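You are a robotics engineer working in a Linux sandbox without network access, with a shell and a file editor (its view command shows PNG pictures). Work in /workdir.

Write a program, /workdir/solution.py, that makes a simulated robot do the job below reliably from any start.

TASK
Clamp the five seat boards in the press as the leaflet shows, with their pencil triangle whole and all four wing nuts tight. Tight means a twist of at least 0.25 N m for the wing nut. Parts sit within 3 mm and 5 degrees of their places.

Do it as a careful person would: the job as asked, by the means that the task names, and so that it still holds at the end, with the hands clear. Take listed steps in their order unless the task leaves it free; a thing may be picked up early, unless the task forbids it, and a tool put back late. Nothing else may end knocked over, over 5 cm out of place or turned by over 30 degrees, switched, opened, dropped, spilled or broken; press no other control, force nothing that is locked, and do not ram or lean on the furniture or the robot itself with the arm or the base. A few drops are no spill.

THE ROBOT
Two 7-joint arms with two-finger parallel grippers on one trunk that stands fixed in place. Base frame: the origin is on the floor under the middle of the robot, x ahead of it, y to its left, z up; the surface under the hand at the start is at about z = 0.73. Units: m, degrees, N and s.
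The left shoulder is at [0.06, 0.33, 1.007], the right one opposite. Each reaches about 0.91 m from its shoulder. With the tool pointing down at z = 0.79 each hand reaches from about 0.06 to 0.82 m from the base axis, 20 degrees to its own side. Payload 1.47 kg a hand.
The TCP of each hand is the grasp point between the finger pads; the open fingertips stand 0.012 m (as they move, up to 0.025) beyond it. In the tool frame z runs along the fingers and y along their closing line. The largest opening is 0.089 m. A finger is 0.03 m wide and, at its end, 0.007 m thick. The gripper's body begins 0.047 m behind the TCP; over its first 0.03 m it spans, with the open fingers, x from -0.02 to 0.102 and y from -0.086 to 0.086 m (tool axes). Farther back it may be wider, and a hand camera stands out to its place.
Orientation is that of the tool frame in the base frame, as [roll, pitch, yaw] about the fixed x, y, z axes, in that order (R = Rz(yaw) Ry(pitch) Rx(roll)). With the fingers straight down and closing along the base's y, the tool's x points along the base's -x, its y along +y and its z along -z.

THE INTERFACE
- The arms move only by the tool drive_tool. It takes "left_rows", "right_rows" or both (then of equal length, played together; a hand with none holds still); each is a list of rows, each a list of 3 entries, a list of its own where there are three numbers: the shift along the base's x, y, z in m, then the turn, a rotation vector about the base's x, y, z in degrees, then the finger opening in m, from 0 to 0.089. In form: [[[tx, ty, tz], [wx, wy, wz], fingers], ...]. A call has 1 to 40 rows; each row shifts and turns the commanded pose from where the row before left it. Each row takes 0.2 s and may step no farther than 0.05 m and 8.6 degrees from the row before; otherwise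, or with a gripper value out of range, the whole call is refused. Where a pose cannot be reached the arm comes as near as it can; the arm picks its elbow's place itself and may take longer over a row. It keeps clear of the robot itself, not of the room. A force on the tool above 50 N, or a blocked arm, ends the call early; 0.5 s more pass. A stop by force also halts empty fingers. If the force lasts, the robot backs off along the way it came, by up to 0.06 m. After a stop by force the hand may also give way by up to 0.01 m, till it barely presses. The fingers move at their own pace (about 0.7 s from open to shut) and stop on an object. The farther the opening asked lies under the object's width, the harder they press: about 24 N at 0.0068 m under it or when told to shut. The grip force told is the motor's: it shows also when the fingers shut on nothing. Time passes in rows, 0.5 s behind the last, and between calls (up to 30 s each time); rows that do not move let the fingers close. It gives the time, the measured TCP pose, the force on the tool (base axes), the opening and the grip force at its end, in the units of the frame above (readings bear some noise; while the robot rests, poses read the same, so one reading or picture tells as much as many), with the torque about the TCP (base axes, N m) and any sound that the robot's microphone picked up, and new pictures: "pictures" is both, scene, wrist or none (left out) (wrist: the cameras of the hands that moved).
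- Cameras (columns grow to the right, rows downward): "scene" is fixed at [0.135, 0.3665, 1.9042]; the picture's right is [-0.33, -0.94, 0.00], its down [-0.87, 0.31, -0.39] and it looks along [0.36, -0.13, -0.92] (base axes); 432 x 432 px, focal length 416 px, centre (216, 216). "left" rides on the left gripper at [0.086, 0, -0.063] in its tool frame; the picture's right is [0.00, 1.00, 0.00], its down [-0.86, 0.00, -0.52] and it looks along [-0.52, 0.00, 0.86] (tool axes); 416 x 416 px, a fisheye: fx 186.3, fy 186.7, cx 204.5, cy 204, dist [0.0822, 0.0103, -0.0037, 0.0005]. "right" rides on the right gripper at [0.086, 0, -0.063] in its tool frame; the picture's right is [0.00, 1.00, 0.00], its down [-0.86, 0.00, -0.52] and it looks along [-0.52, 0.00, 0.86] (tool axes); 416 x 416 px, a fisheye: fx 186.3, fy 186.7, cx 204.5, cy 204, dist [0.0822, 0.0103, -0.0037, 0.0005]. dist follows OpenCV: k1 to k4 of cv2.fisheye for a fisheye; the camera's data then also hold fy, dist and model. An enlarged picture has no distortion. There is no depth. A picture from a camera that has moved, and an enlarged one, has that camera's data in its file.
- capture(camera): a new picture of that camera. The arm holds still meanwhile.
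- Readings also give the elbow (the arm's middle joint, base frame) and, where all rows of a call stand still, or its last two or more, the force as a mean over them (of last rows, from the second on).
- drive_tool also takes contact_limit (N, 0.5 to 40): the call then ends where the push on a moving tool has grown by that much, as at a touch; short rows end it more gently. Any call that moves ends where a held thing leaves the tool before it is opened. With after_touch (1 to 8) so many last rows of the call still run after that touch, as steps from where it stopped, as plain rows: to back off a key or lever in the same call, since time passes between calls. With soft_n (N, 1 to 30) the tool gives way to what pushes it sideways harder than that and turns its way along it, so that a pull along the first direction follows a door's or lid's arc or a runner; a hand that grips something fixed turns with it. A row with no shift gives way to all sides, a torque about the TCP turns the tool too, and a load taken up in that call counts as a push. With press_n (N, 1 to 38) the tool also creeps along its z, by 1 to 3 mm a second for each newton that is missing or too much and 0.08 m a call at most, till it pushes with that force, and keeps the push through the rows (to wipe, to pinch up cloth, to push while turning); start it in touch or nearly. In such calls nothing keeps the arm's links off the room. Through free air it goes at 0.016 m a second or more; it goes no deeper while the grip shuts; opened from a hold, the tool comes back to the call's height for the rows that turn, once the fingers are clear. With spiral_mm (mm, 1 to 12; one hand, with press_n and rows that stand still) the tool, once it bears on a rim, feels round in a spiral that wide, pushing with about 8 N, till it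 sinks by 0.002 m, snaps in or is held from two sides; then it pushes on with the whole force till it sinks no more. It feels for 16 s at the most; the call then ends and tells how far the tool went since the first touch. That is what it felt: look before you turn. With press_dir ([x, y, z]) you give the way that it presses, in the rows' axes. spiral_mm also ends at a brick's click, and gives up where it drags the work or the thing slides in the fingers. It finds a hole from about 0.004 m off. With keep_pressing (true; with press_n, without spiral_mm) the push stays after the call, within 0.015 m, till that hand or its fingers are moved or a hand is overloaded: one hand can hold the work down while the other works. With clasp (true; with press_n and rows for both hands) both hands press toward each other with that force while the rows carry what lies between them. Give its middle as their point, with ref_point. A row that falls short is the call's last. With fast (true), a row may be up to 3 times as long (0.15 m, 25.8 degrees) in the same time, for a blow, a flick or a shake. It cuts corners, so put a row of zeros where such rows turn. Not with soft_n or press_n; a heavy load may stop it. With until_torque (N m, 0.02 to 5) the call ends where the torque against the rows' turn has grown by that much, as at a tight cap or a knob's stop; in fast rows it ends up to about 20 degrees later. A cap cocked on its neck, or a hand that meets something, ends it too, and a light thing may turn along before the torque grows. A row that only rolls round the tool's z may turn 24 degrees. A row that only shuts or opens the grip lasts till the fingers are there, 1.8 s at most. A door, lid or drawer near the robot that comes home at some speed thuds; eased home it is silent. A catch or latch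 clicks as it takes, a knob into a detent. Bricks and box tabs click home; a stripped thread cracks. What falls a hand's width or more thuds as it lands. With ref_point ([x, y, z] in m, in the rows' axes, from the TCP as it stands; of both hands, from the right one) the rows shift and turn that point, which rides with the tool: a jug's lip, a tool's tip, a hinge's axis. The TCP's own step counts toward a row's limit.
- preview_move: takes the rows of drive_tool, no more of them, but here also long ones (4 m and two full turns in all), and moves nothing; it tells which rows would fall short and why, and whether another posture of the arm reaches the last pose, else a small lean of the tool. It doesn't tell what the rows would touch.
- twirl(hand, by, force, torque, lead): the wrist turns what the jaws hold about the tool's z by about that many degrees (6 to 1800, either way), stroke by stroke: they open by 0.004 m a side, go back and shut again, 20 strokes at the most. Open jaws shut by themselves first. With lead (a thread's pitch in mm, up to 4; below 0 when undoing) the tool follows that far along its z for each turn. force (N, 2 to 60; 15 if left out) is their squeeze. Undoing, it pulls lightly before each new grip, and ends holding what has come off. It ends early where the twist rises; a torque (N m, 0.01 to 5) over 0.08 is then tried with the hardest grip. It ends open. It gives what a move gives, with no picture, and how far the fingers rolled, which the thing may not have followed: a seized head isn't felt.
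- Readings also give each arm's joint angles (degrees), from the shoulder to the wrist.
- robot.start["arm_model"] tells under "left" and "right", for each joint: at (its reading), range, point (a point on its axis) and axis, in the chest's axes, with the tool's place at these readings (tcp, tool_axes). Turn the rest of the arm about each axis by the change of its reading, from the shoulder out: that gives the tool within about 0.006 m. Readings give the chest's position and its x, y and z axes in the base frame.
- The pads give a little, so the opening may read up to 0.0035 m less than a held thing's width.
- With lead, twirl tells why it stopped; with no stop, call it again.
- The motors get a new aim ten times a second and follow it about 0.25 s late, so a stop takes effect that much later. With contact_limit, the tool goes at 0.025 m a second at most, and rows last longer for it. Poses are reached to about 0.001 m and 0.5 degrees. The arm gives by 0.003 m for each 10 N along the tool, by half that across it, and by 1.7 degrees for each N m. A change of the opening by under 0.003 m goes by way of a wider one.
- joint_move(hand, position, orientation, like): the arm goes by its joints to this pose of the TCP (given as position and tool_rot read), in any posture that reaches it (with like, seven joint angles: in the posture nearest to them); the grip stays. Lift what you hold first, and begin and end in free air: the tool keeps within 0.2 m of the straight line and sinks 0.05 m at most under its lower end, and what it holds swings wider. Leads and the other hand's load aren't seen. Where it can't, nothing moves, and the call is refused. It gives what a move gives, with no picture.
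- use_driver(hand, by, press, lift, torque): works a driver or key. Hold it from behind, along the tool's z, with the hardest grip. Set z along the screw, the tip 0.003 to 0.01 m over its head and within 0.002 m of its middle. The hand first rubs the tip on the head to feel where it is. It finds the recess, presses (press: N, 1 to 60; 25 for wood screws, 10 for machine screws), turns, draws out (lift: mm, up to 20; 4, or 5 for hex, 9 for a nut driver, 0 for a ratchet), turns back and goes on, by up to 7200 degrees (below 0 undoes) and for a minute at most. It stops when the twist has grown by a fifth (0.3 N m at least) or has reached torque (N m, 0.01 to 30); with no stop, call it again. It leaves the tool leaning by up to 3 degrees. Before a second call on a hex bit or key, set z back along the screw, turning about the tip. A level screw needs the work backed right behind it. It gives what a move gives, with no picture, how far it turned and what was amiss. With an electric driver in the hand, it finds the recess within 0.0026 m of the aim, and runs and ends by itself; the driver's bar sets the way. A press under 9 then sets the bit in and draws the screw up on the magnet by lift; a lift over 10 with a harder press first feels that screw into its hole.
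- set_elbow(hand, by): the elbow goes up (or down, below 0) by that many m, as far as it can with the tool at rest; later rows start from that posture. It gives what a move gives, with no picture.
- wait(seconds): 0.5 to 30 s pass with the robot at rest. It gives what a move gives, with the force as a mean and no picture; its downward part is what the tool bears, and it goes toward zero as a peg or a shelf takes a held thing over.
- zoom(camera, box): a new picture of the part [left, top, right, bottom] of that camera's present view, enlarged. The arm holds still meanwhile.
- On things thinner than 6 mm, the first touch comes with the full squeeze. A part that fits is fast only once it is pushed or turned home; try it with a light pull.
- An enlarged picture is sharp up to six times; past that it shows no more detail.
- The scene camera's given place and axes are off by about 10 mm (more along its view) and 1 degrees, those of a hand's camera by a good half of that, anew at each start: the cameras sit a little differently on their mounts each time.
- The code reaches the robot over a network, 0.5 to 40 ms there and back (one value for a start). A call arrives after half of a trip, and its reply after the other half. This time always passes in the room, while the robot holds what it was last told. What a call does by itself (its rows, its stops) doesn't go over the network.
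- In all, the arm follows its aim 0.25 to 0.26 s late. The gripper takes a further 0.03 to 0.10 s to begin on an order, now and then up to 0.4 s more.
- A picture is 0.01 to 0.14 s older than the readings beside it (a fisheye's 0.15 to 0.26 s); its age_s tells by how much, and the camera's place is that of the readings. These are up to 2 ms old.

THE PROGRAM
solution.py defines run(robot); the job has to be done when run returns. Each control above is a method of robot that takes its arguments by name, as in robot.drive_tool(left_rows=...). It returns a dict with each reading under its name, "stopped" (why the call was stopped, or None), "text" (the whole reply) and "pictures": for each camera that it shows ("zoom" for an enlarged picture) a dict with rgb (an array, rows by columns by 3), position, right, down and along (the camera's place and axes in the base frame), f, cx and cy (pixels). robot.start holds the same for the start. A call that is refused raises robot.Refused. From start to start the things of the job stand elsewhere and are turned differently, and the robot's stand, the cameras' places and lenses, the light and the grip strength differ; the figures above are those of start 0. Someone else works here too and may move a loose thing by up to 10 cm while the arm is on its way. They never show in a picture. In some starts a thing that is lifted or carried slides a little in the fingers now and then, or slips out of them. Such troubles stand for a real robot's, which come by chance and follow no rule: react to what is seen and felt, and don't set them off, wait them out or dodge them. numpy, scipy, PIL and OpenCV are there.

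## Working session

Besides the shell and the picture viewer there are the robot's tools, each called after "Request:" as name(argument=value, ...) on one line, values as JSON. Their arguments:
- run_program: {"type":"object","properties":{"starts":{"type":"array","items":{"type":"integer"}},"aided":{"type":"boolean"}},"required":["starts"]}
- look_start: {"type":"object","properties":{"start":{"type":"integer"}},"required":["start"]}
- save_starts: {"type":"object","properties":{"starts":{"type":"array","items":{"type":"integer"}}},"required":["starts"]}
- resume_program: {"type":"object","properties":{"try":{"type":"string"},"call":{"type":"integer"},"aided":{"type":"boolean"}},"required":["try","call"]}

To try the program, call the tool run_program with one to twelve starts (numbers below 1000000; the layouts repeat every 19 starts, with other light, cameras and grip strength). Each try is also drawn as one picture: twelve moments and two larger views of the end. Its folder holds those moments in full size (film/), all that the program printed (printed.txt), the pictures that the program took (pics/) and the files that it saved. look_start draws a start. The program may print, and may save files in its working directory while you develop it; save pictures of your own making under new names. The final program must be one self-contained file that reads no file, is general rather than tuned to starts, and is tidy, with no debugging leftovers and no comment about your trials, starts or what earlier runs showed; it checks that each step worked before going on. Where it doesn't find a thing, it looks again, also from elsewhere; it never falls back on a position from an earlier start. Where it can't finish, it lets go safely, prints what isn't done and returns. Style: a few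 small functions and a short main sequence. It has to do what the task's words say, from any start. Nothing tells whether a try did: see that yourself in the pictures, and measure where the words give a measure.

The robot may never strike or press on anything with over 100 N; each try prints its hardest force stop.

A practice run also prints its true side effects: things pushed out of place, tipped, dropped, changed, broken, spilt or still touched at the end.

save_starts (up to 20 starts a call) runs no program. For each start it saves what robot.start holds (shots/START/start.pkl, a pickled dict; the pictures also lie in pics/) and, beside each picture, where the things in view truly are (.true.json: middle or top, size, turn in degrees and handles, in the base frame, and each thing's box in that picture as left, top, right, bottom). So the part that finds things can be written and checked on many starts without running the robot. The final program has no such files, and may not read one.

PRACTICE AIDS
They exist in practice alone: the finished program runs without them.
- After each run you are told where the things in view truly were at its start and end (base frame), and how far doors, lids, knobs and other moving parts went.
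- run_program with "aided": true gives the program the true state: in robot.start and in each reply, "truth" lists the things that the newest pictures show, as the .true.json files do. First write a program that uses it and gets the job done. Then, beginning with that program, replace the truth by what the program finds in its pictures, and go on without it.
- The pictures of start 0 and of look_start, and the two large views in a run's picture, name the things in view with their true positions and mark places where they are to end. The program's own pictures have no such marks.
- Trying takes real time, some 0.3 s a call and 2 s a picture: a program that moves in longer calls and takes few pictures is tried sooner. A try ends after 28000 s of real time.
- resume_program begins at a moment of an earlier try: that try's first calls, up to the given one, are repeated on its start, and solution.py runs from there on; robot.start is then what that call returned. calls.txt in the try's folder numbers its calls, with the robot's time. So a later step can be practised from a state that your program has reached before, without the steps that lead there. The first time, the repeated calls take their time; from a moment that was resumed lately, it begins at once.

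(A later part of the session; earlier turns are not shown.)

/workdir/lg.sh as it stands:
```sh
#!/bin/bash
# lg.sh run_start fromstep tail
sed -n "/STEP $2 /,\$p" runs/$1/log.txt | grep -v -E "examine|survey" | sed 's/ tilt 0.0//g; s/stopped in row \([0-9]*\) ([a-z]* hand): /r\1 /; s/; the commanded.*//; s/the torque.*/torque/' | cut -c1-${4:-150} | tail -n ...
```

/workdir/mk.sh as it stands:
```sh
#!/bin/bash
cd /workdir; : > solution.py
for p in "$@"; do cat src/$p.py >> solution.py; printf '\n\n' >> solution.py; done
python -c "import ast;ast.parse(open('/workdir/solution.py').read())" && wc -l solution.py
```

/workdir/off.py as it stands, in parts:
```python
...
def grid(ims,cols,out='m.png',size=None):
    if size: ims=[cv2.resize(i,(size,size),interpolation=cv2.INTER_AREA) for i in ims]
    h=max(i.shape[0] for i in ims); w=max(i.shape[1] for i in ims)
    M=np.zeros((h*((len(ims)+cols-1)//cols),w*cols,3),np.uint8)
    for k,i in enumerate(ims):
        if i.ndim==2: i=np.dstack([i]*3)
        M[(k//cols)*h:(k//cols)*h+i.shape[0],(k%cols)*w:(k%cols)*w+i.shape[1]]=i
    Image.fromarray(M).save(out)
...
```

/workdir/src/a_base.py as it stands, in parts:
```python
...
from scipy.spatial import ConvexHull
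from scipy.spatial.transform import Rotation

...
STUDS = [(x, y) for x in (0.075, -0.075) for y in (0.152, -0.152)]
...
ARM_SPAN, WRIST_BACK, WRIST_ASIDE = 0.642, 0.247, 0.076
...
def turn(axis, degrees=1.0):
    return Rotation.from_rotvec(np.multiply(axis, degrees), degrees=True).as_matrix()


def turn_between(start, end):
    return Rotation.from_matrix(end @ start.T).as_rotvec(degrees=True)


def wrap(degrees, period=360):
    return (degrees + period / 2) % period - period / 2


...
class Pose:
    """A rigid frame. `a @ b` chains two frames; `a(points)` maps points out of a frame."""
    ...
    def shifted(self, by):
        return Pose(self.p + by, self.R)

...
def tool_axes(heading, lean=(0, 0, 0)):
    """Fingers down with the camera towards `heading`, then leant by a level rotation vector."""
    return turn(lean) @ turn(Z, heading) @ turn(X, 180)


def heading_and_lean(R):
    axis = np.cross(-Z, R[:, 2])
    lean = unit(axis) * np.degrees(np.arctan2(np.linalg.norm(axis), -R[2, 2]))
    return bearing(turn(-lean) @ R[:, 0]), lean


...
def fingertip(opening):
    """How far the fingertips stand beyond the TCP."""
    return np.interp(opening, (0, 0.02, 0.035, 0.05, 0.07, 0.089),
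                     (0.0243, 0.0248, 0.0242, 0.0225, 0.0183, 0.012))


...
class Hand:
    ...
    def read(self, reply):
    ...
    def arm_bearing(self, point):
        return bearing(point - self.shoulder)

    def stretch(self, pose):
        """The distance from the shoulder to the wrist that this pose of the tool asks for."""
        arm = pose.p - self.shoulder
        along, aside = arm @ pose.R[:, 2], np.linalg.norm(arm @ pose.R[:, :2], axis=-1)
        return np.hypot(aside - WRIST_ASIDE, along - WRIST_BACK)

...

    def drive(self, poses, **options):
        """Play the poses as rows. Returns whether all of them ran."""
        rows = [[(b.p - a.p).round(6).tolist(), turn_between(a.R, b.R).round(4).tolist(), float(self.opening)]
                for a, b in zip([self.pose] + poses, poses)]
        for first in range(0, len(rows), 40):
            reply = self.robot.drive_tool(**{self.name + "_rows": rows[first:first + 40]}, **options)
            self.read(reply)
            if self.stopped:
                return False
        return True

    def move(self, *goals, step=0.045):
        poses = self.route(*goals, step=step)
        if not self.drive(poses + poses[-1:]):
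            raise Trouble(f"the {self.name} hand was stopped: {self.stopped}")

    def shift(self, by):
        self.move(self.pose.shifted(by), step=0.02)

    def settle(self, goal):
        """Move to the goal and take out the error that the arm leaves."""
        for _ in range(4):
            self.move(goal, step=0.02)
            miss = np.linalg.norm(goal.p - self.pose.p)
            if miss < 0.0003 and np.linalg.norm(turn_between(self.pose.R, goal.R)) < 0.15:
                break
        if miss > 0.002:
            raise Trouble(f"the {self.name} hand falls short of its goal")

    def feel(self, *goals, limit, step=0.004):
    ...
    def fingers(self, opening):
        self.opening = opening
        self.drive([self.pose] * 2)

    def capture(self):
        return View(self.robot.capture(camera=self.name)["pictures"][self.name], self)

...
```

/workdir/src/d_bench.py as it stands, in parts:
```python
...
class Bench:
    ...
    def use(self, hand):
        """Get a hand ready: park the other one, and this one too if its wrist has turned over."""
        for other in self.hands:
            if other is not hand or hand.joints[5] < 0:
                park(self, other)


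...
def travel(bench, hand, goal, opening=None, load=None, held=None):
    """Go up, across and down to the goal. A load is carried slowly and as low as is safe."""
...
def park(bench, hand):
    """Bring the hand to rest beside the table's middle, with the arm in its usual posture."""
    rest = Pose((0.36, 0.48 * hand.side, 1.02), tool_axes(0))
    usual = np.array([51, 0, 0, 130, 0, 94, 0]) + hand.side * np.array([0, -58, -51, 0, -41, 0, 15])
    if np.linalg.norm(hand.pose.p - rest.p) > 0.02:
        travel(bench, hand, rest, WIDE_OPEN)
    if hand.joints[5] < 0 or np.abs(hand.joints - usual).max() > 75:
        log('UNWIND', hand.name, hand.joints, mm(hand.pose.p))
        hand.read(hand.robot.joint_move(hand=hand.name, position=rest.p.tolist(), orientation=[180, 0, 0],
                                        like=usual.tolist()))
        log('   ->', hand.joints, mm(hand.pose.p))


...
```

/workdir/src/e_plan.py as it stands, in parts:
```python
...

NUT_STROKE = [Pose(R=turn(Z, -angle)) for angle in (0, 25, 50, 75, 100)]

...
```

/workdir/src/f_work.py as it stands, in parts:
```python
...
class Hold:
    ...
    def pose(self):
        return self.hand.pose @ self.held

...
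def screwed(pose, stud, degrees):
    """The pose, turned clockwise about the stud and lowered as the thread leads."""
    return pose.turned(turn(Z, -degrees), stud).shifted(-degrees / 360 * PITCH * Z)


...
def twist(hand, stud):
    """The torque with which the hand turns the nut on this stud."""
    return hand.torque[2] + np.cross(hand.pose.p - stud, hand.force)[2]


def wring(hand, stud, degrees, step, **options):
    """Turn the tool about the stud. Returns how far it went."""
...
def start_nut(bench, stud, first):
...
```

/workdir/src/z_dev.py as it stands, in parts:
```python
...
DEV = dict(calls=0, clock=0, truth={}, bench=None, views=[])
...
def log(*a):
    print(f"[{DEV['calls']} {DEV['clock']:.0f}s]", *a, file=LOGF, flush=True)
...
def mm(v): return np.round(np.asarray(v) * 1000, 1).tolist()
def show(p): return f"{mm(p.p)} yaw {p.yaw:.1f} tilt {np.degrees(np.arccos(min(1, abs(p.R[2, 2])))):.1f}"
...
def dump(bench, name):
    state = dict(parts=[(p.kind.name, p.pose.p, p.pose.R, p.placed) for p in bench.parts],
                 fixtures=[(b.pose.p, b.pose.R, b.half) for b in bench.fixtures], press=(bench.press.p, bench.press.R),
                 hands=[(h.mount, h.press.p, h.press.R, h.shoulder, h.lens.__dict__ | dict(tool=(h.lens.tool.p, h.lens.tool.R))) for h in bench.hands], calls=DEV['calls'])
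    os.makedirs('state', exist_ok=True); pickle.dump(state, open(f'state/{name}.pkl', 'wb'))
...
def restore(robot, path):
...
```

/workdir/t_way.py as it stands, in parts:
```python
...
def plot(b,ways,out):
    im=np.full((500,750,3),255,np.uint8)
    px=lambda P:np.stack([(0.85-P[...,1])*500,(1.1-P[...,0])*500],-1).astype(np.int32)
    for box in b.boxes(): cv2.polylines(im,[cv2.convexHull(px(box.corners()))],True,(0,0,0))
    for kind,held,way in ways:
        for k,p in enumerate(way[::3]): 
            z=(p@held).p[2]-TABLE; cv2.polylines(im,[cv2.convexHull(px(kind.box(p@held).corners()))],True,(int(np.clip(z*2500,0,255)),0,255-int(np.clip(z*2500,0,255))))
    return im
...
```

```bash
cd /workdir && ./lg.sh 016_start18 3 40 260; tail -8 runs/016_start18/joints.txt; echo ------; ./lg.sh 016_start9 1 30 260; tail -6 runs/016_start9/joints.txt; echo -----; ./lg.sh 016_start14 6 400 200 | head -70
```

```text
[305 347s] STEP 3 lay_board
[305 347s] TAKE board 4 left pitch 0 at [0.0, 0.0, 31.6] open 0.058 skew 0 from [725.6, 379.7, 730.0] yaw -94.5 [644.8, -8.8, 752.0] yaw -0.0
[307 352s] UNWIND right [-35.8 -28.2   7.4 134.7   3.6  73.4 -30.6] [358.7, -481.4, 1018.5]
[308 353s]    -> [-27.3 -27.9   0.6 134.5   0.2  73.5 -26.7] [359.6, -480.1, 1019.9]
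[312 357s] sighted True board 4 1.00 [725.2, 381.6, 730.0] yaw -94.5
[320 363s] sighted True board 4 1.00 [725.6, 380.7, 730.0] yaw -94.5
[328 368s] sighted True board 4 0.99 [725.2, 380.7, 730.0] yaw -94.5
[333 384s]    in hand 1.0 [0.1, 0.0, -0.1] [ 0.   -0.18 -0.  ] moved 0.2 board 4 1.00 [651.0, -7.5, 795.7] yaw 0.0 tilt 3.5
[339 392s]    stop: r4 touch; the c
[339 392s]    lowered [-0.2, -1.2, -0.1] [-0.6  0.  -0.6]
[344 394s] sighted True board 4 1.00 [643.5, -10.4, 752.0] yaw -0.3
[344 394s]    gap [-1.3, -25.7, 0.0]
[344 394s] UNWIND right [-27.3 -27.9   0.6 134.5   0.2  73.5 -26.7] [359.6, -480.1, 1019.9]
[345 395s]    -> [-27.3 -27.8   0.7 134.5   0.2  73.5 -26.7] [359.9, -479.9, 1019.8]
[346 396s]    NOTE left hand out of reach, approached as far as the arm can: row 2 (row 2: joint 1 at its end (1 is at the shoulder); short by 0.004 m and 5.0 degrees)
[347 398s]    NOTE left hand out of reach, approached as far as the arm can: row 8 (row 8: joint 1 at its end (1 is at the shoulder); short by 0.003 m and 3.0 degrees)
[348 400s]    pushed [0.5, 19.0, 27.3] [-0.3 -0.3 -0.1]
[351 403s]    NOTE left hand out of reach, approached as far as the arm can: row 2 (row 2: joint 1 at its end (1 is at the shoulder); short by 0.026 m and 0.0 degrees)
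[354 403s] sighted True board 4 0.72 [644.9, 16.1, 752.0] yaw -1.1
[354 403s]    gap [0.0, 0.9, 0.0]
[354 403s] STEP 4 lay_board
[354 403s] TAKE board 5 left pitch 0 at [0.0, 0.0, 36.2] open 0.062 skew 0 from [534.3, 377.5, 730.0] yaw 87.0 [644.8, -42.8, 752.0] yaw -0.0
[354 403s] UNWIND right [-27.3 -27.8   0.7 134.5   0.2  73.5 -26.7] [359.9, -479.9, 1019.8]
[355 404s]    -> [-27.3 -27.8   0.7 134.5   0.2  73.5 -26.7] [359.9, -480.0, 1019.8]
[359 408s] sighted True board 5 1.00 [535.3, 377.6, 730.0] yaw 87.0
[367 414s] sighted True board 5 0.89 [535.2, 377.9, 730.0] yaw 87.0
[375 420s] sighted True board 5 1.00 [535.3, 378.6, 730.0] yaw 86.9
[377 431s]    NOTE left hand out of reach, approached as far as the arm can: row 8 (row 8: joint 1 at its end (1 is at the shoulder); short by 0.006 m and 1.0 degrees)
[380 431s]    in hand 0.96 [0.3, 0.0, -0.3] [-0.   -0.32 -0.  ] moved 0.2 board 5 0.96 [632.1, -35.7, 786.7] yaw 3.1 tilt 3.7
[381 432s]    NOTE left hand out of reach, approached as far as the arm can: row 1 (row 1: joint 1 at its end (1 is at the shoulder); short by 0.009 m and 1.0 degrees)
[382 432s]    NOTE left hand out of reach, approached as far as the arm can: row 1 (row 1: joint 1 at its end (1 is at the shoulder); short by 0.009 m and 1.0 degrees)
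[383 433s]    NOTE left hand out of reach, approached as far as the arm can: row 1 (row 1: joint 1 at its end (1 is at the shoulder); short by 0.018 m and 3.0 degrees)
[384 434s]    NOTE left hand out of reach, approached as far as the arm can: row 1 (row 1: joint 1 at its end (1 is at the shoulder); short by 0.018 m and 3.0 degrees)
[384 434s] TROUBLE the left hand falls short of its goal ['    ~~~~~~~~~~^^^^^^^^^^^^^^^^^^^^^^^^^^^^^^^^^^^^^^^', '  File "solution.py", line 1166, in bring', '    self.hand.settle(self.tool_for(pose))', '    ~~~~~~~~~~~~~~~~^^^^^^^^^^^^^^^^^^^^^', '  File "s
371 left [0.5355, 0.3777, 0.7654] [180.0, -0.1, 87.0] [102.9, -81.4, -93.4, 120.1, -84.2, 82.9, 129.4] 0.062
372 left [0.535, 0.3783, 0.7657] [-179.9, -0.1, 87.0] [102.7, -81.4, -93.4, 120.2, -84.2, 82.9, 129.3] 0.0441
376 left [0.5506, 0.0294, 0.8208] [-179.9, -3.9, 42.3] [156.5, -77.0, -91.7, 96.9, -80.8, 88.6, 115.3] 0.0441
377 left [0.629, -0.0356, 0.8225] [-179.8, -4.1, 3.2] [175.5, -82.5, -90.9, 67.6, -86.6, 90.6, 66.2] 0.0441
381 left [0.6298, -0.0348, 0.822] [-179.9, -3.9, 2.9] [175.4, -82.6, -90.9, 67.3, -86.4, 90.5, 65.7] 0.0441
382 left [0.6316, -0.0345, 0.8213] [-179.9, -3.9, 2.9] [175.7, -82.6, -90.9, 66.8, -86.5, 90.5, 65.4] 0.0441
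383 left [0.632, -0.034, 0.8202] [-179.9, -3.9, 2.9] [175.6, -82.7, -91.0, 66.8, -86.5, 90.4, 65.3] 0.0441
384 left [0.6333, -0.0341, 0.82] [179.7, -4.2, 2.4] [175.2, -82.8, -91.0, 67.3, -86.7, 89.8, 64.8] 0.0441
------
[136 153s] STEP 1 lay_board
[136 153s] RELAY board 4 left pitch 0 at [0.0, 0.0, 31.6] open 0.058 skew 0 from [725.5, 326.1, 730.0] yaw -89.4 [460.0, 120.0, 730.0] yaw -90.0
[136 153s] UNWIND right [-27.2 -28.    0.5 134.7   0.3  73.2 -27. ] [360.3, -480.0, 1019.7]
[137 154s]    -> [-27.2 -28.1   0.5 134.7   0.3  73.3 -27. ] [360.0, -480.1, 1019.8]
[141 157s] sighted True board 4 1.00 [725.1, 326.4, 730.0] yaw -89.4
[149 163s] sighted True board 4 1.00 [724.9, 326.7, 730.0] yaw -89.4
[157 169s] sighted True board 4 1.00 [724.3, 327.0, 730.0] yaw -89.2
[161 177s]    in hand 0.99 [0.0, -0.0, 0.1] [ 0.   -0.14 -0.  ] moved 0.3 board 4 0.99 [458.2, 118.9, 757.2] yaw -89.9 tilt 0.4
[166 182s]    stop: r5 touch; the c
[166 182s]    lowered [0.3, -0.3, 0.0] [0.4 0.3 0.8]
[171 184s] sighted True board 4 0.90 [460.7, 119.4, 730.0] yaw -89.8
[171 184s] DRAG board 2 [836.1, 332.2, 730.0] yaw -71.0 [-50.0, -0.1, 0.0] 16.0
[171 184s] UNWIND right [-27.2 -28.1   0.5 134.7   0.3  73.3 -27. ] [360.0, -480.1, 1019.8]
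[172 185s]    -> [-27.1 -28.1   0.5 134.7   0.3  73.3 -27. ] [360.0, -480.1, 1019.8]
[177 190s] sighted True board 2 0.97 [835.2, 332.0, 730.0] yaw -71.0
[179 193s]    stop: r6 touch; the c
[179 193s]    touch [-0.9, -0.8, -0.4] [-1.2  0.8 -0.2]
[180 196s]    dragged [-47.7, -2.6, -0.2] [ 2.6 -0.5  8. ]
[184 197s] sighted True board 2 1.00 [788.6, 329.8, 730.0] yaw -71.5
[184 197s] TAKE board 2 left pitch 8 at [-12.3, 0.0, 34.1] open 0.054 skew 0 from [788.6, 329.8, 730.0] yaw -71.5 [645.1, 31.6, 752.0] yaw 0.0
[184 197s] UNWIND right [-27.1 -28.1   0.5 134.7   0.3  73.3 -27. ] [360.0, -480.1, 1019.8]
[185 198s]    -> [-27.1 -28.1   0.4 134.7   0.3  73.3 -27. ] [360.0, -480.0, 1019.8]
[189 202s] sighted True board 2 1.00 [788.4, 330.6, 730.0] yaw -71.5
[197 208s] sighted True board 2 1.00 [788.4, 330.6, 730.0] yaw -71.5
[205 213s] sighted True board 2 1.00 [787.5, 330.1, 730.0] yaw -71.3
[209 223s]    in hand 1.0 [0.1, 0.0, -0.1] [-0.    0.21 -0.  ] moved 0.1 board 2 1.00 [651.0, 30.8, 796.9] yaw 0.0 tilt 4.1
[215 231s]    stop: r2 touch; the c
[215 231s]    lowered [2.4, 0.0, 5.8] [-1.6 -0.9  0.2]
[215 231s] TROUBLE board 2 does not go into the tray ['Traceback (most recent call last):', '  File "solution.py", line 1579, in run', '    step(bench, *args)', '    ~~~~^^^^^^^^^^^^^^', '  File "solution.py", line 1307, in lay_board', '    raise Trouble(f"{ki
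210 left [0.6334, 0.0326, 0.8106] [-179.9, -12.0, -0.2] [34.4, 37.5, -6.7, 94.4, -3.1, 37.9, 31.5] 0.0361
211 left [0.6352, 0.0313, 0.8089] [-179.8, -12.0, -0.2] [34.4, 38.0, -6.7, 93.8, -3.0, 38.1, 31.6] 0.0361
212 left [0.6362, 0.0311, 0.8096] [-179.8, -12.0, -0.2] [34.3, 38.1, -6.6, 93.5, -3.0, 38.3, 31.5] 0.0361
213 left [0.6362, 0.0321, 0.8104] [-180.0, -12.4, -0.2] [34.4, 37.7, -6.8, 94.2, -3.2, 37.5, 31.6] 0.0361
214 left [0.6339, 0.0314, 0.7914] [179.7, -8.8, 0.2] [32.6, 40.7, -5.0, 91.1, -1.1, 40.4, 30.0] 0.0361
215 left [0.6345, 0.032, 0.7917] [179.7, -8.3, 0.2] [32.3, 41.0, -4.8, 90.5, -1.0, 41.2, 29.7] 0.0361
-----
[390 458s] STEP 6 lay_bar
[390 458s] TAKE bar left pitch 0 at [-55.6, 0.0, 38.4] open 0.048 skew 0 from [404.9, -168.7, 730.0] yaw 179.8 [720.2, 147.1, 772.0] yaw 90.2
[392 464s] UNWIND right [-10.1 -28.8 -13.5 134.5  -6.8  73.8 -19.8] [359.9, -480.0, 1019.3]
[393 465s]    -> [-27.3 -27.9   0.6 134.5   0.2  73.4 -26.6] [360.1, -479.9, 1019.7]
[397 470s] sighted True bar 0.95 [405.2, -169.3, 730.0] yaw -179.9
[404 476s] sighted True bar 0.84 [404.8, -169.7, 730.0] yaw -179.9
[411 481s] sighted True bar 0.84 [405.3, -170.2, 730.0] yaw 180.0
[415 498s]    in hand 0.92 [-0.0, -0.1, -1.7] [ 0.   -0.51  0.  ] moved 0.6 bar 0.92 [720.4, 147.0, 839.5] yaw 90.2 tilt 0.2
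[418 505s]    stop: r19 touch; the 
[418 505s]    lowered [0.5, -0.3, -0.1] [-1.3  0.5  0.5]
[422 507s] sighted True bar 1.00 [721.4, 146.2, 772.0] yaw 90.1
[422 507s] STEP 7 lay_bar
[422 507s] TAKE bar right pitch 16 at [30.5, 0.0, 41.9] open 0.048 skew 0 from [588.4, -80.6, 730.0] yaw 5.6 [570.2, 146.6, 772.0] yaw 90.2
[427 516s] sighted True bar 0.93 [587.7, -81.8, 730.0] yaw 5.6
[434 522s] sighted True bar 0.91 [587.1, -81.3, 730.0] yaw 5.6
[441 527s] sighted True bar 0.91 [587.0, -81.0, 730.0] yaw 5.9
[445 542s]    in hand 0.9 [0.0, 2.8, -3.4] [-0.   -0.22  0.  ] moved 0.8 bar 0.90 [569.3, 149.7, 838.0] yaw 89.8 tilt 0.4
[450 551s]    stop: r19 touch; the
[450 551s]    lowered [0.5, 0.4, 0.0] [ 0.5  1.3 -0.4]
[454 553s] sighted True bar 1.00 [571.1, 149.2, 772.0] yaw 89.8
[454 553s] STEP 8 lay_washer
[454 553s] TAKE washer left pitch 0 at [0.0, 0.0, 26.1] open 0.044 skew 0 from [480.2, 44.5, 730.0] yaw -11.4 [719.7, 299.1, 798.0] yaw 30.2
[456 559s] UNWIND right [-52.  -30.4  20.7 134.6  10.6  74.4 -36.7] [358.8, -479.6, 1019.0]
[457 560s]    -> [-26.7 -28.    0.3 134.7   0.   73.2 -26.5] [360.3, -479.7, 1019.7]
[459 564s] sighted True washer 0.94 [479.4, 44.8, 730.0] yaw -23.0
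[465 570s] sighted True washer 0.91 [479.2, 44.2, 730.0] yaw -31.5
[471 575s] sighted True washer 0.75 [479.1, 44.3, 730.0] yaw -39.1
[474 590s]    in hand 1.0 [2.1, 0.3, 2.1] [-0.    0.22 -0.  ] moved 0.3 washer 1.00 [720.4, 299.4, 843.1] yaw 30.2 tilt 0.2
[479 596s]    stop: r11 touch; the 
[479 596s]    lowered [1.2, 0.2, -0.0] [-0.4  0.1  0.8]
[482 599s] sighted True washer 1.00 [720.5, 299.5, 798.0] yaw 24.6
[482 599s] STEP 9 lay_washer
[482 599s] TAKE washer right pitch 8 at [3.5, 0.9, 28.0] open 0.044 skew 0 from [767.3, -279.2, 730.0] yaw -14.6 [720.7, -4.9, 798.0] yaw 10.2
[486 608s] sighted True washer 1.00 [767.1, -279.7, 730.0] yaw -25.8
[492 613s] sighted True washer 0.89 [766.5, -279.4, 730.0] yaw -34.4
[498 619s] sighted True washer 0.87 [766.5, -279.3, 730.0] yaw -42.3
[501 628s]    in hand 0.96 [0.4, 0.3, 0.6] [ 0.   -0.99 -0.  ] moved 0.3 washer 0.96 [721.0, -4.6, 841.9] yaw 9.6 tilt 1.0
[506 635s]    stop: r11 touch; the
[506 635s]    lowered [-0.3, 0.2, -0.1] [-0.1 -0.1  0.9]
[509 637s] sighted True washer 0.69 [720.7, -5.0, 798.0] yaw 4.3
[509 637s] STEP 10 lay_washer
[509 637s] RELAY washer right pitch 0 at [-0.0, 0.0, 26.1] open 0.044 skew 0 from [774.8, -349.3, 730.0] yaw -14.6 [540.0, -80.0, 730.0] yaw 0.0
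[511 641s] sighted True washer 1.00 [774.3, -349.3, 730.0] yaw -26.1
[517 647s] sighted True washer 0.91 [774.7, -349.8, 730.0] yaw -26.1
[523 652s] sighted True washer 0.92 [774.1, -349.7, 730.0] yaw -33.8
[525 660s]    in hand 0.96 [0.3, 0.1, 0.4] [-0.   -0.91 -0.  ] moved 0.2 washer 0.96 [539.1, -79.5, 758.5] yaw 0.2 tilt 1.0
[530 666s]    stop: r5 touch; the 
[530 666s]    lowered [0.6, 0.5, -0.0] [ 0.  -0.4  0.1]
[533 668s] sighted True washer 0.95 [540.9, -79.3, 730.0] yaw -11.7
[533 668s] TAKE washer left pitch 0 at [0.0, 0.0, 26.1] open 0.044 skew 0 from [540.9, -79.3, 730.0] yaw -11.7 [569.7, 298.6, 798.0] yaw 40.2
[535 672s] UNWIND right [-19.7 -28.4  -5.6 134.7  -2.7  73.4 -24.2] [359.6, -479.8, 1020.5]
[536 673s]    -> [-25.4 -28.2  -1.  134.7  -0.4  73.3 -26. ] [359.5, -480.2, 1020.4]
[538 678s] sighted True washer 0.87 [540.2, -79.0, 730.0] yaw -22.0
[544 684s] sighted True washer 0.85 [540.5, -78.7, 730.0] yaw -30.5
[550 689s] sighted True washer 0.93 [541.3, -78.4, 730.0] yaw -38.4
[553 703s]    in hand 0.89 [0.3, 0.0, 0.5] [-0.   -1.12  0.  ] moved 0.2 washer 0.89 [570.4, 297.8, 841.6] yaw 40.1 tilt 1.1
[558 708s]    stop: r4 touch; the c
[558 708s]    lowered [-0.3, -0.3, 16.7] [ 0.  -0.7 -0.8]
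[559 715s]    stop: r3 it sank and bears again, or is held from two sides; the comm
[559 715s]    spiral [-1.3, 0.3, -0.3] [-0.4 -0.4  0.7]
[560 716s]    lowered [0.9, 0.2, -0.6] [-1.1  0.3  6.2]
[563 719s] sighted True washer 0.79 [569.7, 299.7, 798.0] yaw 34.6
[563 719s] STEP 11 lay_washer
[563 719s] RELAY washer right pitch 32 at [-2.3, -1.3, 30.8] open 0.044 skew 0 from [864.6, -120.2, 730.0] yaw -14.5 [460.0, 40.0, 730.0] yaw 0.0
[567 730s] sighted True washer 0.98 [864.1, -121.4, 730.0] yaw -26.0
[573 735s] sighted True washer 0.98 [863.5, -120.8, 730.0] yaw -34.6
[579 741s] sighted True washer 1.00 [863.8, -120.2, 730.0] yaw -42.6
[582 753s]    in hand 0.79 [0.5, 0.4, 1.7] [-0.   -0.07  0.  ] moved 0.3 washer 0.79 [460.2, 39.6, 760.2] yaw 0.1 tilt 0.3
[587 758s]    stop: r5 touch; the 
[587 758s]    lowered [0.8, 1.4, 0.1] [-0.1  0.2  0.3]
```

```bash
cd /workdir && cat > t_j.py <<'E'
import sys,re,ast,numpy as np
import matplotlib; matplotlib.use('Agg')
import matplotlib.pyplot as plt
runs=sys.argv[1:]
fig,ax=plt.subplots(len(runs),2,figsize=(16,2.6*len(runs)),squeeze=False)
for i,r in enumerate(runs):
    D={'left':[],'right':[]}
    for l in open(f'runs/{r}/joints.txt'):
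        m=re.match(r'(\d+) (\w+) (\[.*?\]) (\[.*?\]) (\[.*?\])',l)
        D[m[2]].append([int(m[1])]+ast.literal_eval(m[3])+ast.literal_eval(m[5]))
    for k,h in enumerate(D):
        a=np.array(D[h])
        for j,n in ((4,'j1'),(5,'j2'),(6,'j3'),(9,'j6')): ax[i,k].plot(a[:,0],a[:,j],'.-',ms=2,lw=.7,label=n)
        ax[i,k].set_title(r+' '+h,fontsize=8); ax[i,k].grid()
ax[0,0].legend(); plt.tight_layout(); plt.savefig('m.png',dpi=80)
E
python t_j.py 016_start3 016_start6 016_start18 016_start14 || echo nompl; grep -h -A1 "UNWIND left" runs/016*/log.txt | head -20
```

```text
nompl
[364 416s] UNWIND left [-141.4   47.9  133.2  132.6  -33.1   85.2    5.9] [358.6, 479.5, 1021.2]
[365 421s]    -> [ 47.8 -55.  -50.6 131.3 -39.3  90.7  12.3] [360.3, 480.1, 1019.9]
--
[263 295s] UNWIND left [-26.2 -27.3  -0.4 134.2  -0.1  73.1 -26.5] [362.8, 481.6, 1019.1]
[264 297s]    -> [ 48.  -55.1 -50.6 131.2 -39.4  90.9  12.4] [360.3, 479.9, 1020.1]
--
[411 450s] UNWIND left [-44.1 -29.   14.1 134.    7.2  74.5 -33.4] [359.2, 480.4, 1022.9]
[412 452s]    -> [ 47.8 -55.2 -50.7 131.3 -39.3  90.8  12.2] [360.1, 480.5, 1019.5]
--
[34 47s] UNWIND left [ 105.1   36.6 -142.4  133.3   21.9   78.4  -48.1] [360.2, 481.2, 1020.0]
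[35 50s]    -> [ 47.8 -55.3 -50.6 131.2 -39.2  90.8  12.2] [359.7, 480.0, 1020.4]Traceback (most recent call last):
  File "/workdir/t_j.py", line 2, in <module>
    import matplotlib; matplotlib.use('Agg')
    ^^^^^^^^^^^^^^^^^
ModuleNotFoundError: No module named 'matplotlib'
```

```bash
cd /workdir && cat > t_j.py <<'E'
import sys,re,ast,numpy as np,cv2
runs=sys.argv[1:]
rows=[]
for i,r in enumerate(runs):
    D={'left':[],'right':[]}
    for l in open(f'runs/{r}/joints.txt'):
        m=re.match(r'(\d+) (\w+) (\[.*?\]) (\[.*?\]) (\[.*?\])',l)
        D[m[2]].append([int(m[1])]+ast.literal_eval(m[3])+ast.literal_eval(m[5]))
    ims=[]
    n=max(a[-1][0] for a in D.values() if a)
    for k,h in enumerate(D):
        im=np.full((200,700,3),255,np.uint8); a=np.array(D[h])
        for v in (-175,-90,0,90,175): cv2.line(im,(0,int(100-v/2)),(700,int(100-v/2)),(200,200,200))
        if len(a):
          for j,c in ((4,(255,0,0)),(5,(0,160,0)),(6,(0,0,255)),(9,(0,0,0))):
            cv2.polylines(im,[np.c_[a[:,0]*690/n,100-a[:,j]/2].astype(np.int32)],False,c,1,cv2.LINE_AA)
        cv2.putText(im,f'{r} {h} n={n}',(2,10),0,.4,(0,0,0)); ims.append(im)
    rows.append(np.hstack(ims))
cv2.imwrite('m.png',np.vstack(rows))
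E
ls runs/*/joints.txt; python t_j.py 016_start3 016_start6 016_start18 016_start14 016_start9
```

```text
runs/016_start14/joints.txt
runs/016_start18/joints.txt
runs/016_start3/joints.txt
runs/016_start6/joints.txt
runs/016_start9/joints.txt
```

View /workdir/m.png

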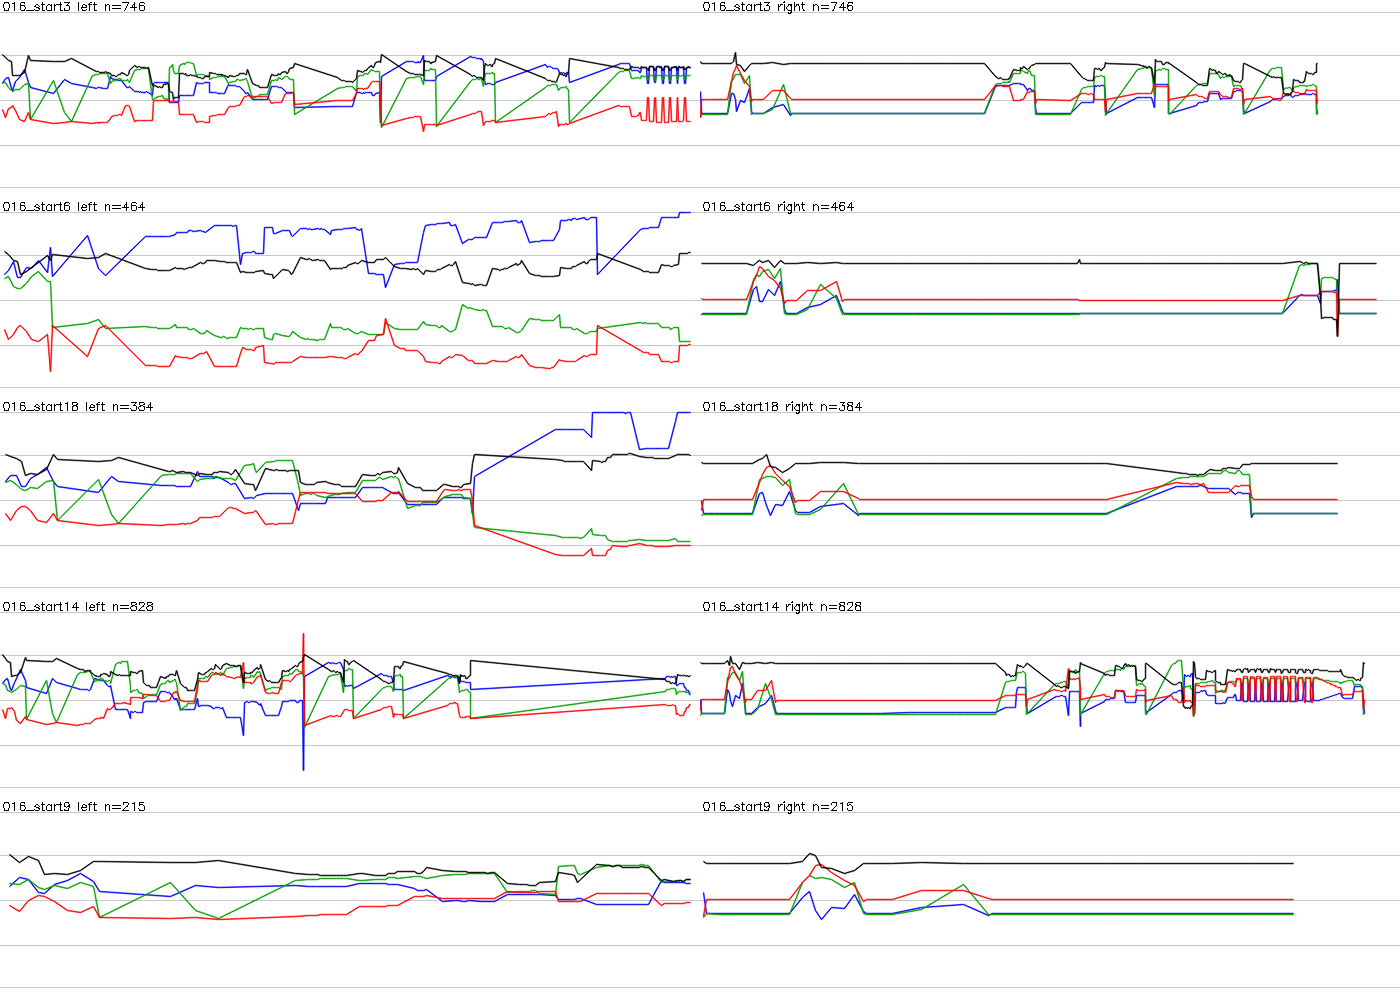

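```bash
cd /workdir && python - <<'E'
import re
def sub(f,a,b):
    s=open(f).read(); assert s.count(a)==1,(f,a,s.count(a)); open(f,'w').write(s.replace(a,b))
sub('src/d_bench.py','''    usual = np.array([51, 0, 0, 130, 0, 94, 0]) + hand.side * np.array([0, -58, -51, 0, -41, 0, 15])
''','''    usual = np.array([-27, -28, 0, 134, 0, 73, -27])
''')
sub('src/d_bench.py',"    if hand.joints[5] < 0 or np.abs(hand.joints - usual).max() > 75:","    if np.abs(hand.joints - usual).max() > 20:")
sub('src/d_bench.py','''        """Get a hand ready: park the other one, and this one too if its wrist has turned over."""
        for other in self.hands:
            if other is not hand or hand.joints[5] < 0:
                park(self, other)
''','''        """Get a hand ready: park the other one, and this one too if its arm has twisted."""
        for other in self.hands:
            if other is not hand or hand.joints[5] < 0 or abs(hand.joints[2]) > 70:
                park(self, other)
''')
sub('src/a_base.py','''    def drive(self, poses, **options):
        """Play the poses as rows. Returns whether all of them ran."""
        rows = [[(b.p - a.p).round(6).tolist(), turn_between(a.R, b.R).round(4).tolist(), float(self.opening)]
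                for a, b in zip([self.pose] + poses, poses)]
''','''    def drive(self, poses, openings=None, **options):
        """Play the poses as rows. Returns whether all of them ran."""
        rows = [[(b.p - a.p).round(6).tolist(), turn_between(a.R, b.R).round(4).tolist(), float(opening)]
                for a, b, opening in zip([self.pose] + poses, poses, openings or itertools.repeat(self.opening))]
''')
sub('src/a_base.py','''        for _ in range(4):
            self.move(goal, step=0.02)
            miss = np.linalg.norm(goal.p - self.pose.p)
            if miss < 0.0003 and np.linalg.norm(turn_between(self.pose.R, goal.R)) < 0.15:
                break
        if miss > 0.002:
''','''        for _ in range(4):
            self.move(goal, step=0.02)
            miss = np.linalg.norm(goal.p - self.pose.p)
            log('      settle', mm(self.pose.p - goal.p), turn_between(goal.R, self.pose.R).round(2)) if DEV.get('settle') else 0
            if miss < 0.0003 and np.linalg.norm(turn_between(self.pose.R, goal.R)) < 0.15:
                break
        if miss > 0.004:
''')
sub('src/e_plan.py',"for angle in (0, 25, 50, 75, 100)]","for angle in (0, 30, 60)]")
E
python - <<'E'
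import json,glob
print(open(glob.glob('/workdir/shots/0/*.true.json')[0]).read()[:900] if glob.glob('/workdir/shots/0/*.true.json') else glob.glob('/workdir/shots/0/**',recursive=True))
E
cat src/x_probe.py; sed -n '660,668p' runs/016_start3/calls.txt | cut -c1-200; ls runs/016_start3
```

```text
['/workdir/shots/0/', '/workdir/shots/0/start.pkl', '/workdir/shots/0/pics', '/workdir/shots/0/pics/000_scene.png', '/workdir/shots/0/pics/000_left.json', '/workdir/shots/0/pics/000_left.png', '/workdir/shots/0/pics/000_scene.json', '/workdir/shots/0/pics/000_scene.true.json', '/workdir/shots/0/pics/000_right.true.json', '/workdir/shots/0/pics/000_right.png', '/workdir/shots/0/pics/000_left.true.json', '/workdir/shots/0/pics/000_right.json']
def run(robot):
    r = robot.start
    for h in ('left', 'right'):
        print(h, r[h + '_position'], r[h + '_tool_rot'], r[h + '_joint angles'], r[h + '_elbow'])
    print(r['text'][:900])
    first = pickle.load(open('/workdir/shots/0/start.pkl', 'rb'))
    print(first['arm_model']['right']['range'], first['arm_model']['left']['range'])
660 806.9 s drive_tool
661 807.8 s drive_tool
662 810.2 s drive_tool
663 811.4 s drive_tool
664 812.2 s drive_tool
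665 812.3 s zoom
666 813.3 s drive_tool
667 817.1 s drive_tool
668 817.9 s joint_move
calls.txt
film
film.png
fits
joints.txt
log.txt
pics
printed.txt
solution.py
state
```

```bash
cd /workdir && head -c 1200 shots/0/pics/000_scene.true.json; echo; cat > src/x_probe.py <<'E'
def truth(hand, names=('nut', 'bar', 'washer')):
    hand.capture()
    return [(t['name'], mm(t.get('middle', t.get('top'))), t.get('turn')) for t in DEV['last'] if any(n in t['name'] for n in names) and t.get('middle', t.get('top'))[2] > 0.77]


def spanner(hand, nut, heading, spare=0.008):
    arm = hand.arm_bearing(nut.p)
    for lean in range(0, 30, 2):
        R = tool_axes(heading, turn(Z, arm) @ (0, -lean, 0))
        pose = Pose(nut.p + (0.0168 + 0.0085 * np.tan(np.radians(lean))) * Z - (fingertip(0.01) - 0.004) * R[:, 2], R)
        if hand.stretch(pose) < ARM_SPAN - spare:
            break
    return pose


def rolls(pose, degrees):
    return [pose @ Pose(R=turn(Z, angle)) for angle in np.linspace(0, degrees, int(abs(degrees) / 23) + 2)[1:]]


def spin(bench, hand, nut, degrees):
    arm = hand.arm_bearing(nut.pose.p)
    hand.fingers(0.058)
    while degrees > 1:
        start = spanner(hand, nut.pose, nut.pose.yaw + (0 if wrap(nut.pose.yaw - arm - 40, 180) == wrap(nut.pose.yaw - arm - 40) else 180))
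        stroke = min(degrees, wrap(nut.pose.yaw - arm - 40, 180) + 130)
        stroke = min(degrees, 180, wrap(nut.pose.yaw - arm - 30, 180) + 120)
        if np.linalg.norm(turn_between(hand.pose.R, start.R)) > 5:
            hand.move(start)
        forth = rolls(start, stroke + 14)
        back = rolls(forth[-1], -194) if degrees - stroke > 1 else []
        poses = [start] * 2 + forth + forth[-1:] * 3 + back + back[-1:]
        openings = [0.058] + [0.011] * (len(forth) + 3) + [0.058] * 40
        t = DEV['clock']
        hand.drive(poses, openings)
        nut.pose, degrees = screwed(nut.pose, nut.pose.p, stroke), degrees - stroke
        log('   spun', round(stroke), round(DEV['clock'] - t, 1), 'model', mm(nut.pose.p), round(nut.pose.yaw), hand.joints, hand.force, mm(hand.pose.p - start.p), round(heading_and_lean(start.R)[1] @ heading_and_lean(start.R)[1]) ** .5)


def clamp(bench, hand, nut):
    arm = hand.arm_bearing(nut.pose.p)
    start = spanner(hand, nut.pose, arm + 20 + wrap(nut.pose.yaw - arm - 20, 180), 0.03)
    if np.linalg.norm(hand.pose.p - start.p) > 0.02:
        bench.use(hand)
        travel(bench, hand, start.shifted(0.02 * Z), 0.058)
    hand.opening = 0.058
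    hand.move(start)
    hand.settle(start)
    hand.fingers(0)
    log('   clamp', hand.width, hand.force, hand.torque)


def run(robot):
    bench = restore(robot, '/workdir/runs/016_start3/state/step12.pkl')
    DEV['settle'] = True
    try:
        nuts = []
        for stud in STUDS[::-1]:
            hand, nut = start_nut(bench, stud, 30)
            log('truth', truth(hand, ('nut',)), 'model', show(nut.pose))
            spin(bench, hand, nut, 1800)
            log('truth', truth(hand, ('nut',)), 'model', show(nut.pose))
            hand.shift(0.04 * Z)
            nuts.append((hand, nut))
            log('elbow', hand.joints)
            hand.read(hand.robot.set_elbow(hand=hand.name, by=0.2))
            log('elbow', hand.joints)
        dump(bench, 'spun')
        log('STEP spun', [h.name for h, n in nuts])
        for k in range(12):
            for hand, nut in nuts[:2]:
                clamp(bench, hand, nut)
                for _ in range(3):
                    nut.pose = screwed(nut.pose, nut.pose.p, wring(hand, nut.pose.p, 15, 3))
                    t = twist(hand, nut.pose.p)
                    if t > 0.5: break
                log('truth', truth(hand))
                hand.fingers(0.058); hand.shift(0.04 * Z)
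            if t > 0.5: break
    except Exception as e:
        log(traceback.format_exc()); print('ERR', e)
E
sed -i 's/^from scipy.spatial.transform import Rotation/&/' src/a_base.py; ./mk.sh a_base b_shapes c_map d_bench e_plan f_work z_dev x_probe
```

```text
{"time_s": 0.0, "things": [{"name": "seat board", "centre": [0.654, 0.53, 0.74], "size": [0.048, 0.22, 0.02], "yaw": 6.0, "tilt": 0, "foot_top_z": [0.73, 0.75], "box": [65, 211, 138, 257]}, {"name": "seat board", "centre": [0.807, 0.587, 0.74], "size": [0.036, 0.22, 0.02], "yaw": -3.0, "tilt": 0, "foot_top_z": [0.73, 0.75], "box": [36, 180, 111, 211]}, {"name": "seat board", "centre": [0.404, 0.156, 0.74], "size": [0.052, 0.22, 0.02], "yaw": -169.0, "tilt": 0, "foot_top_z": [0.73, 0.75], "box": [215, 242, 290, 297]}, {"name": "seat board", "centre": [0.726, 0.535, 0.74], "size": [0.04, 0.22, 0.02], "yaw": 180.0, "tilt": 0, "foot_top_z": [0.73, 0.75], "box": [58, 195, 134, 231]}, {"name": "seat board", "centre": [0.467, 0.523, 0.74], "size": [0.044, 0.22, 0.02], "yaw": -125.0, "tilt": 0, "foot_top_z": [0.73, 0.75], "box": [100, 254, 131, 333]}, {"name": "wedge block", "centre": [0.908, -0.218, 0.753], "size": [0.03, 0.08, 0.046], "yaw": 23.0, "tilt": 0, "foot_top_z": [0.73, 0.776], "box": [288, 82, 313, 108]}, {"name": "clamping bar", "centre": [0.657, -0.031, 0.743], "size": [0.338, 0.03, 0.026], "yaw": 0.0, "tilt": 0, "foot_top_z": [0.73, 0.756], "box": [254, 129, 305, 225]}, {"na
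1639 solution.py
```

```bash
cd /workdir && python - <<'E'
def sub(f,a,b):
    s=open(f).read(); assert s.count(a)==1,(f,a,s.count(a)); open(f,'w').write(s.replace(a,b))
f='src/x_probe.py'
sub(f,"(t['name'], mm(t.get('middle', t.get('top'))), t.get('turn')) for t in DEV['last'] if any(n in t['name'] for n in names) and t.get('middle', t.get('top'))[2] > 0.77]","(t['name'][-3:], mm(t['centre']), t['yaw'], t['tilt']) for t in DEV['last'] if any(n in t['name'] for n in names) and t['centre'][2] > 0.77]")
sub(f,"nut.pose.yaw + (0 if wrap(nut.pose.yaw - arm - 40, 180) == wrap(nut.pose.yaw - arm - 40) else 180))","arm + 30 + wrap(nut.pose.yaw - arm - 30, 180))")
sub(f,"        stroke = min(degrees, wrap(nut.pose.yaw - arm - 40, 180) + 130)\n","")
E
./mk.sh a_base b_shapes c_map d_bench e_plan f_work z_dev x_probe
```

```text
1638 solution.py
```

Request:
resume_program(try="016_start3", call=665, aided=true)

```text
start 3: the program ran to its end; ended at 861 s after 32 calls; force stops 0; side effects: press nut1 is still touched; picture: runs/017_start3/film.png
truly, at the start (base frame, m): seat board middle [0.663, 0.438, 0.74], turned 1.0 degrees; seat board middle [0.891, 0.44, 0.74], turned -40.0 degrees; seat board middle [0.45, 0.272, 0.74], turned 169.0 degrees; seat board middle [0.731, 0.415, 0.74], turned -177.0 degrees; seat board middle [0.572, 0.452, 0.74], turned -10.0 degrees; wedge block middle [0.586, -0.268, 0.753], turned 176.0 degrees; clamping bar middle [0.401, -0.129, 0.743], turned -2.0 degrees; clamping bar middle [0.696, -0.189, 0.743], turned 0.0 degrees; thick washer middle [0.638, -0.32, 0.734], turned 143.0 degrees; thick washer middle [0.693, -0.242, 0.734], turned 115.0 degrees; thick washer middle [0.336, -0.194, 0.734],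 turned -167.0 degrees; thick washer middle [0.82, -0.313, 0.734], turned 27.0 degrees; wing nut middle [0.765, -0.371, 0.741], turned -119.0 degrees; wing nut middle [0.341, -0.3, 0.741], turned 105.0 degrees; wing nut middle [0.571, -0.396, 0.741], turned -74.0 degrees; wing nut middle [0.532, -0.256, 0.741], turned 54.0 degrees
truly, at the end (base frame, m): seat board middle [0.645, 0.198, 0.762], turned -90.0 degrees; seat board middle [0.645, 0.156, 0.762], turned -90.0 degrees; seat board middle [0.645, 0.112, 0.762], turned -90.0 degrees; seat board middle [0.646, 0.066, 0.762], turned -90.0 degrees; seat board middle [0.646, 0.024, 0.762], turned -90.0 degrees; wedge block middle [0.646, -0.013, 0.775], turned 90.0 degrees; clamping bar middle [0.72, 0.098, 0.785], turned 90.0 degrees; clamping bar middle [0.571, 0.098, 0.785], turned 90.0 degrees; thick washer middle [0.72, -0.055, 0.802], turned -176.0 degrees; thick washer middle [0.57, 0.248, 0.802], turned -133.0 degrees; thick washer middle [0.721, 0.25, 0.802], turned -85.0 degrees; thick washer middle [0.57, -0.054, 0.802], turned 105.0 degrees; wing nut middle [0.765, -0.371, 0.741], turned -119.0 degrees; wing nut middle [0.569, -0.057, 0.829], turned 78.0 degrees; wing nut middle [0.571, -0.396, 0.741], turned -74.0 degrees; wing nut middle [0.532, -0.256, 0.741], turned 54.0 degrees
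ERR the wing nut does not take the thread
```

```bash
cd /workdir; cut -c1-220 runs/017_start3/log.txt | sed 's/stopped in row \([0-9]*\) ([a-z]* hand): /r\1 /; s/; the commanded.*//' | head -70
```

```text
[665 0s] TAKE wing nut left pitch 0 at [-0.0, -0.0, 37.2] open 0.035 skew 0 from [341.4, -300.3, 730.0] yaw 105.1 tilt 0.0 [570.8, -55.5, 815.5] yaw 170.2 tilt 0.0
[669 823s] sighted True wing nut 0.91 [341.2, -299.5, 730.0] yaw 105.9 tilt 0.0
[670 824s]       settle [0.2, -1.4, 0.9] [-0.03  0.1  -0.04]
[671 825s]       settle [0.2, 0.3, -0.2] [-0.03  0.1  -0.04]
[672 826s]       settle [1.0, -0.1, 0.3] [ 0.37 -0.21 -0.04]
[673 827s]       settle [0.3, -0.5, 0.4] [-0.03  0.1  -0.04]
[675 829s] sighted True wing nut 0.83 [341.0, -299.2, 730.0] yaw 105.8 tilt 0.0
[676 830s]       settle [0.3, -0.2, 1.1] [-0.26 -0.18  0.03]
[677 830s]       settle [-0.5, -0.3, 0.1] [0.04 0.22 0.03]
[678 831s]       settle [0.1, 0.6, 0.1] [0.04 0.22 0.03]
[679 832s]       settle [-0.1, 0.0, -1.4] [ 0.14 -0.48  0.03]
[681 834s] sighted True wing nut 0.73 [340.7, -300.1, 730.0] yaw 107.6 tilt 0.0
[683 842s]    in hand 0.8 [-0.8, 0.2, -2.5] [-0.   -1.17  0.  ] moved 1.2 wing nut 0.80 [568.9, -54.2, 838.2] yaw 169.9 tilt 1.6
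[684 843s]       settle [0.0, -0.1, 0.4] [ 0.29 -0.09  0.1 ]
[685 844s]       settle [-0.1, 0.0, 0.4] [-0.44 -0.15  0.08]
[686 844s]       settle [1.6, -0.1, -0.7] [ 0.27 -0.19  0.1 ]
[687 845s]       settle [-0.9, 0.0, 0.5] [-0.06  0.18 -0.41]
[688 848s]    stop: r9 touch; the c
[688 848s]    lowered [-0.8, -1.2, -0.5] [-0.6 -0.7  0.6]
[688 848s]    room 170
[689 848s]    pressed [-0.8, -1.4, -2.6] [-1.4  2.   4.5]
[690 850s]    wring 30 29.9 twist 0.011 [0.01 0.04 0.01] [-0.1 -0.6  3.6] 0.0039 [-1.2, -1.7, 37.2]
[690 850s]    turned [-1.1, -2.3, -2.4]
[691 852s]    pull True [-0.5, -1.2, -0.7] [-0.4 -0.7  0. ]
[692 853s]    pressed [-0.5, -1.5, -2.6] [-0.6  0.3  2.8]
[693 855s]    wring 30 30.2 twist -0.009 [-0.03  0.06 -0.01] [-0.7 -1.7  4.4] 0.0039 [-0.9, -1.0, 37.0]
[693 855s]    turned [-1.1, -1.4, -2.6]
[694 857s]    pull True [-1.2, -0.6, -1.9] [-0.5 -0.3 -0.8]
[695 858s]    pressed [-1.2, -0.9, -2.5] [-0.2 -1.4  3.6]
[696 859s]    wring 30 30.0 twist -0.03 [-0.05 -0.01 -0.03] [-0.5 -0.3  3.8] 0.0039 [-1.6, -0.5, 37.4]
[696 859s]    turned [-2.0, -1.0, -2.2]
[697 861s]    pull True [-1.7, -0.2, 0.1] [ 0.4  1.1 -1.1]
[697 861s] Traceback (most recent call last):
  File "solution.py", line 1614, in run
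    hand, nut = start_nut(bench, stud, 30)
                ~~~~~~~~~^^^^^^^^^^^^^^^^^
  File "solution.py", line 1423, in start_nut
    raise Trouble("the wing nut does not take the thread")
<run_path>.Trouble: the wing nut does not take the thread
```

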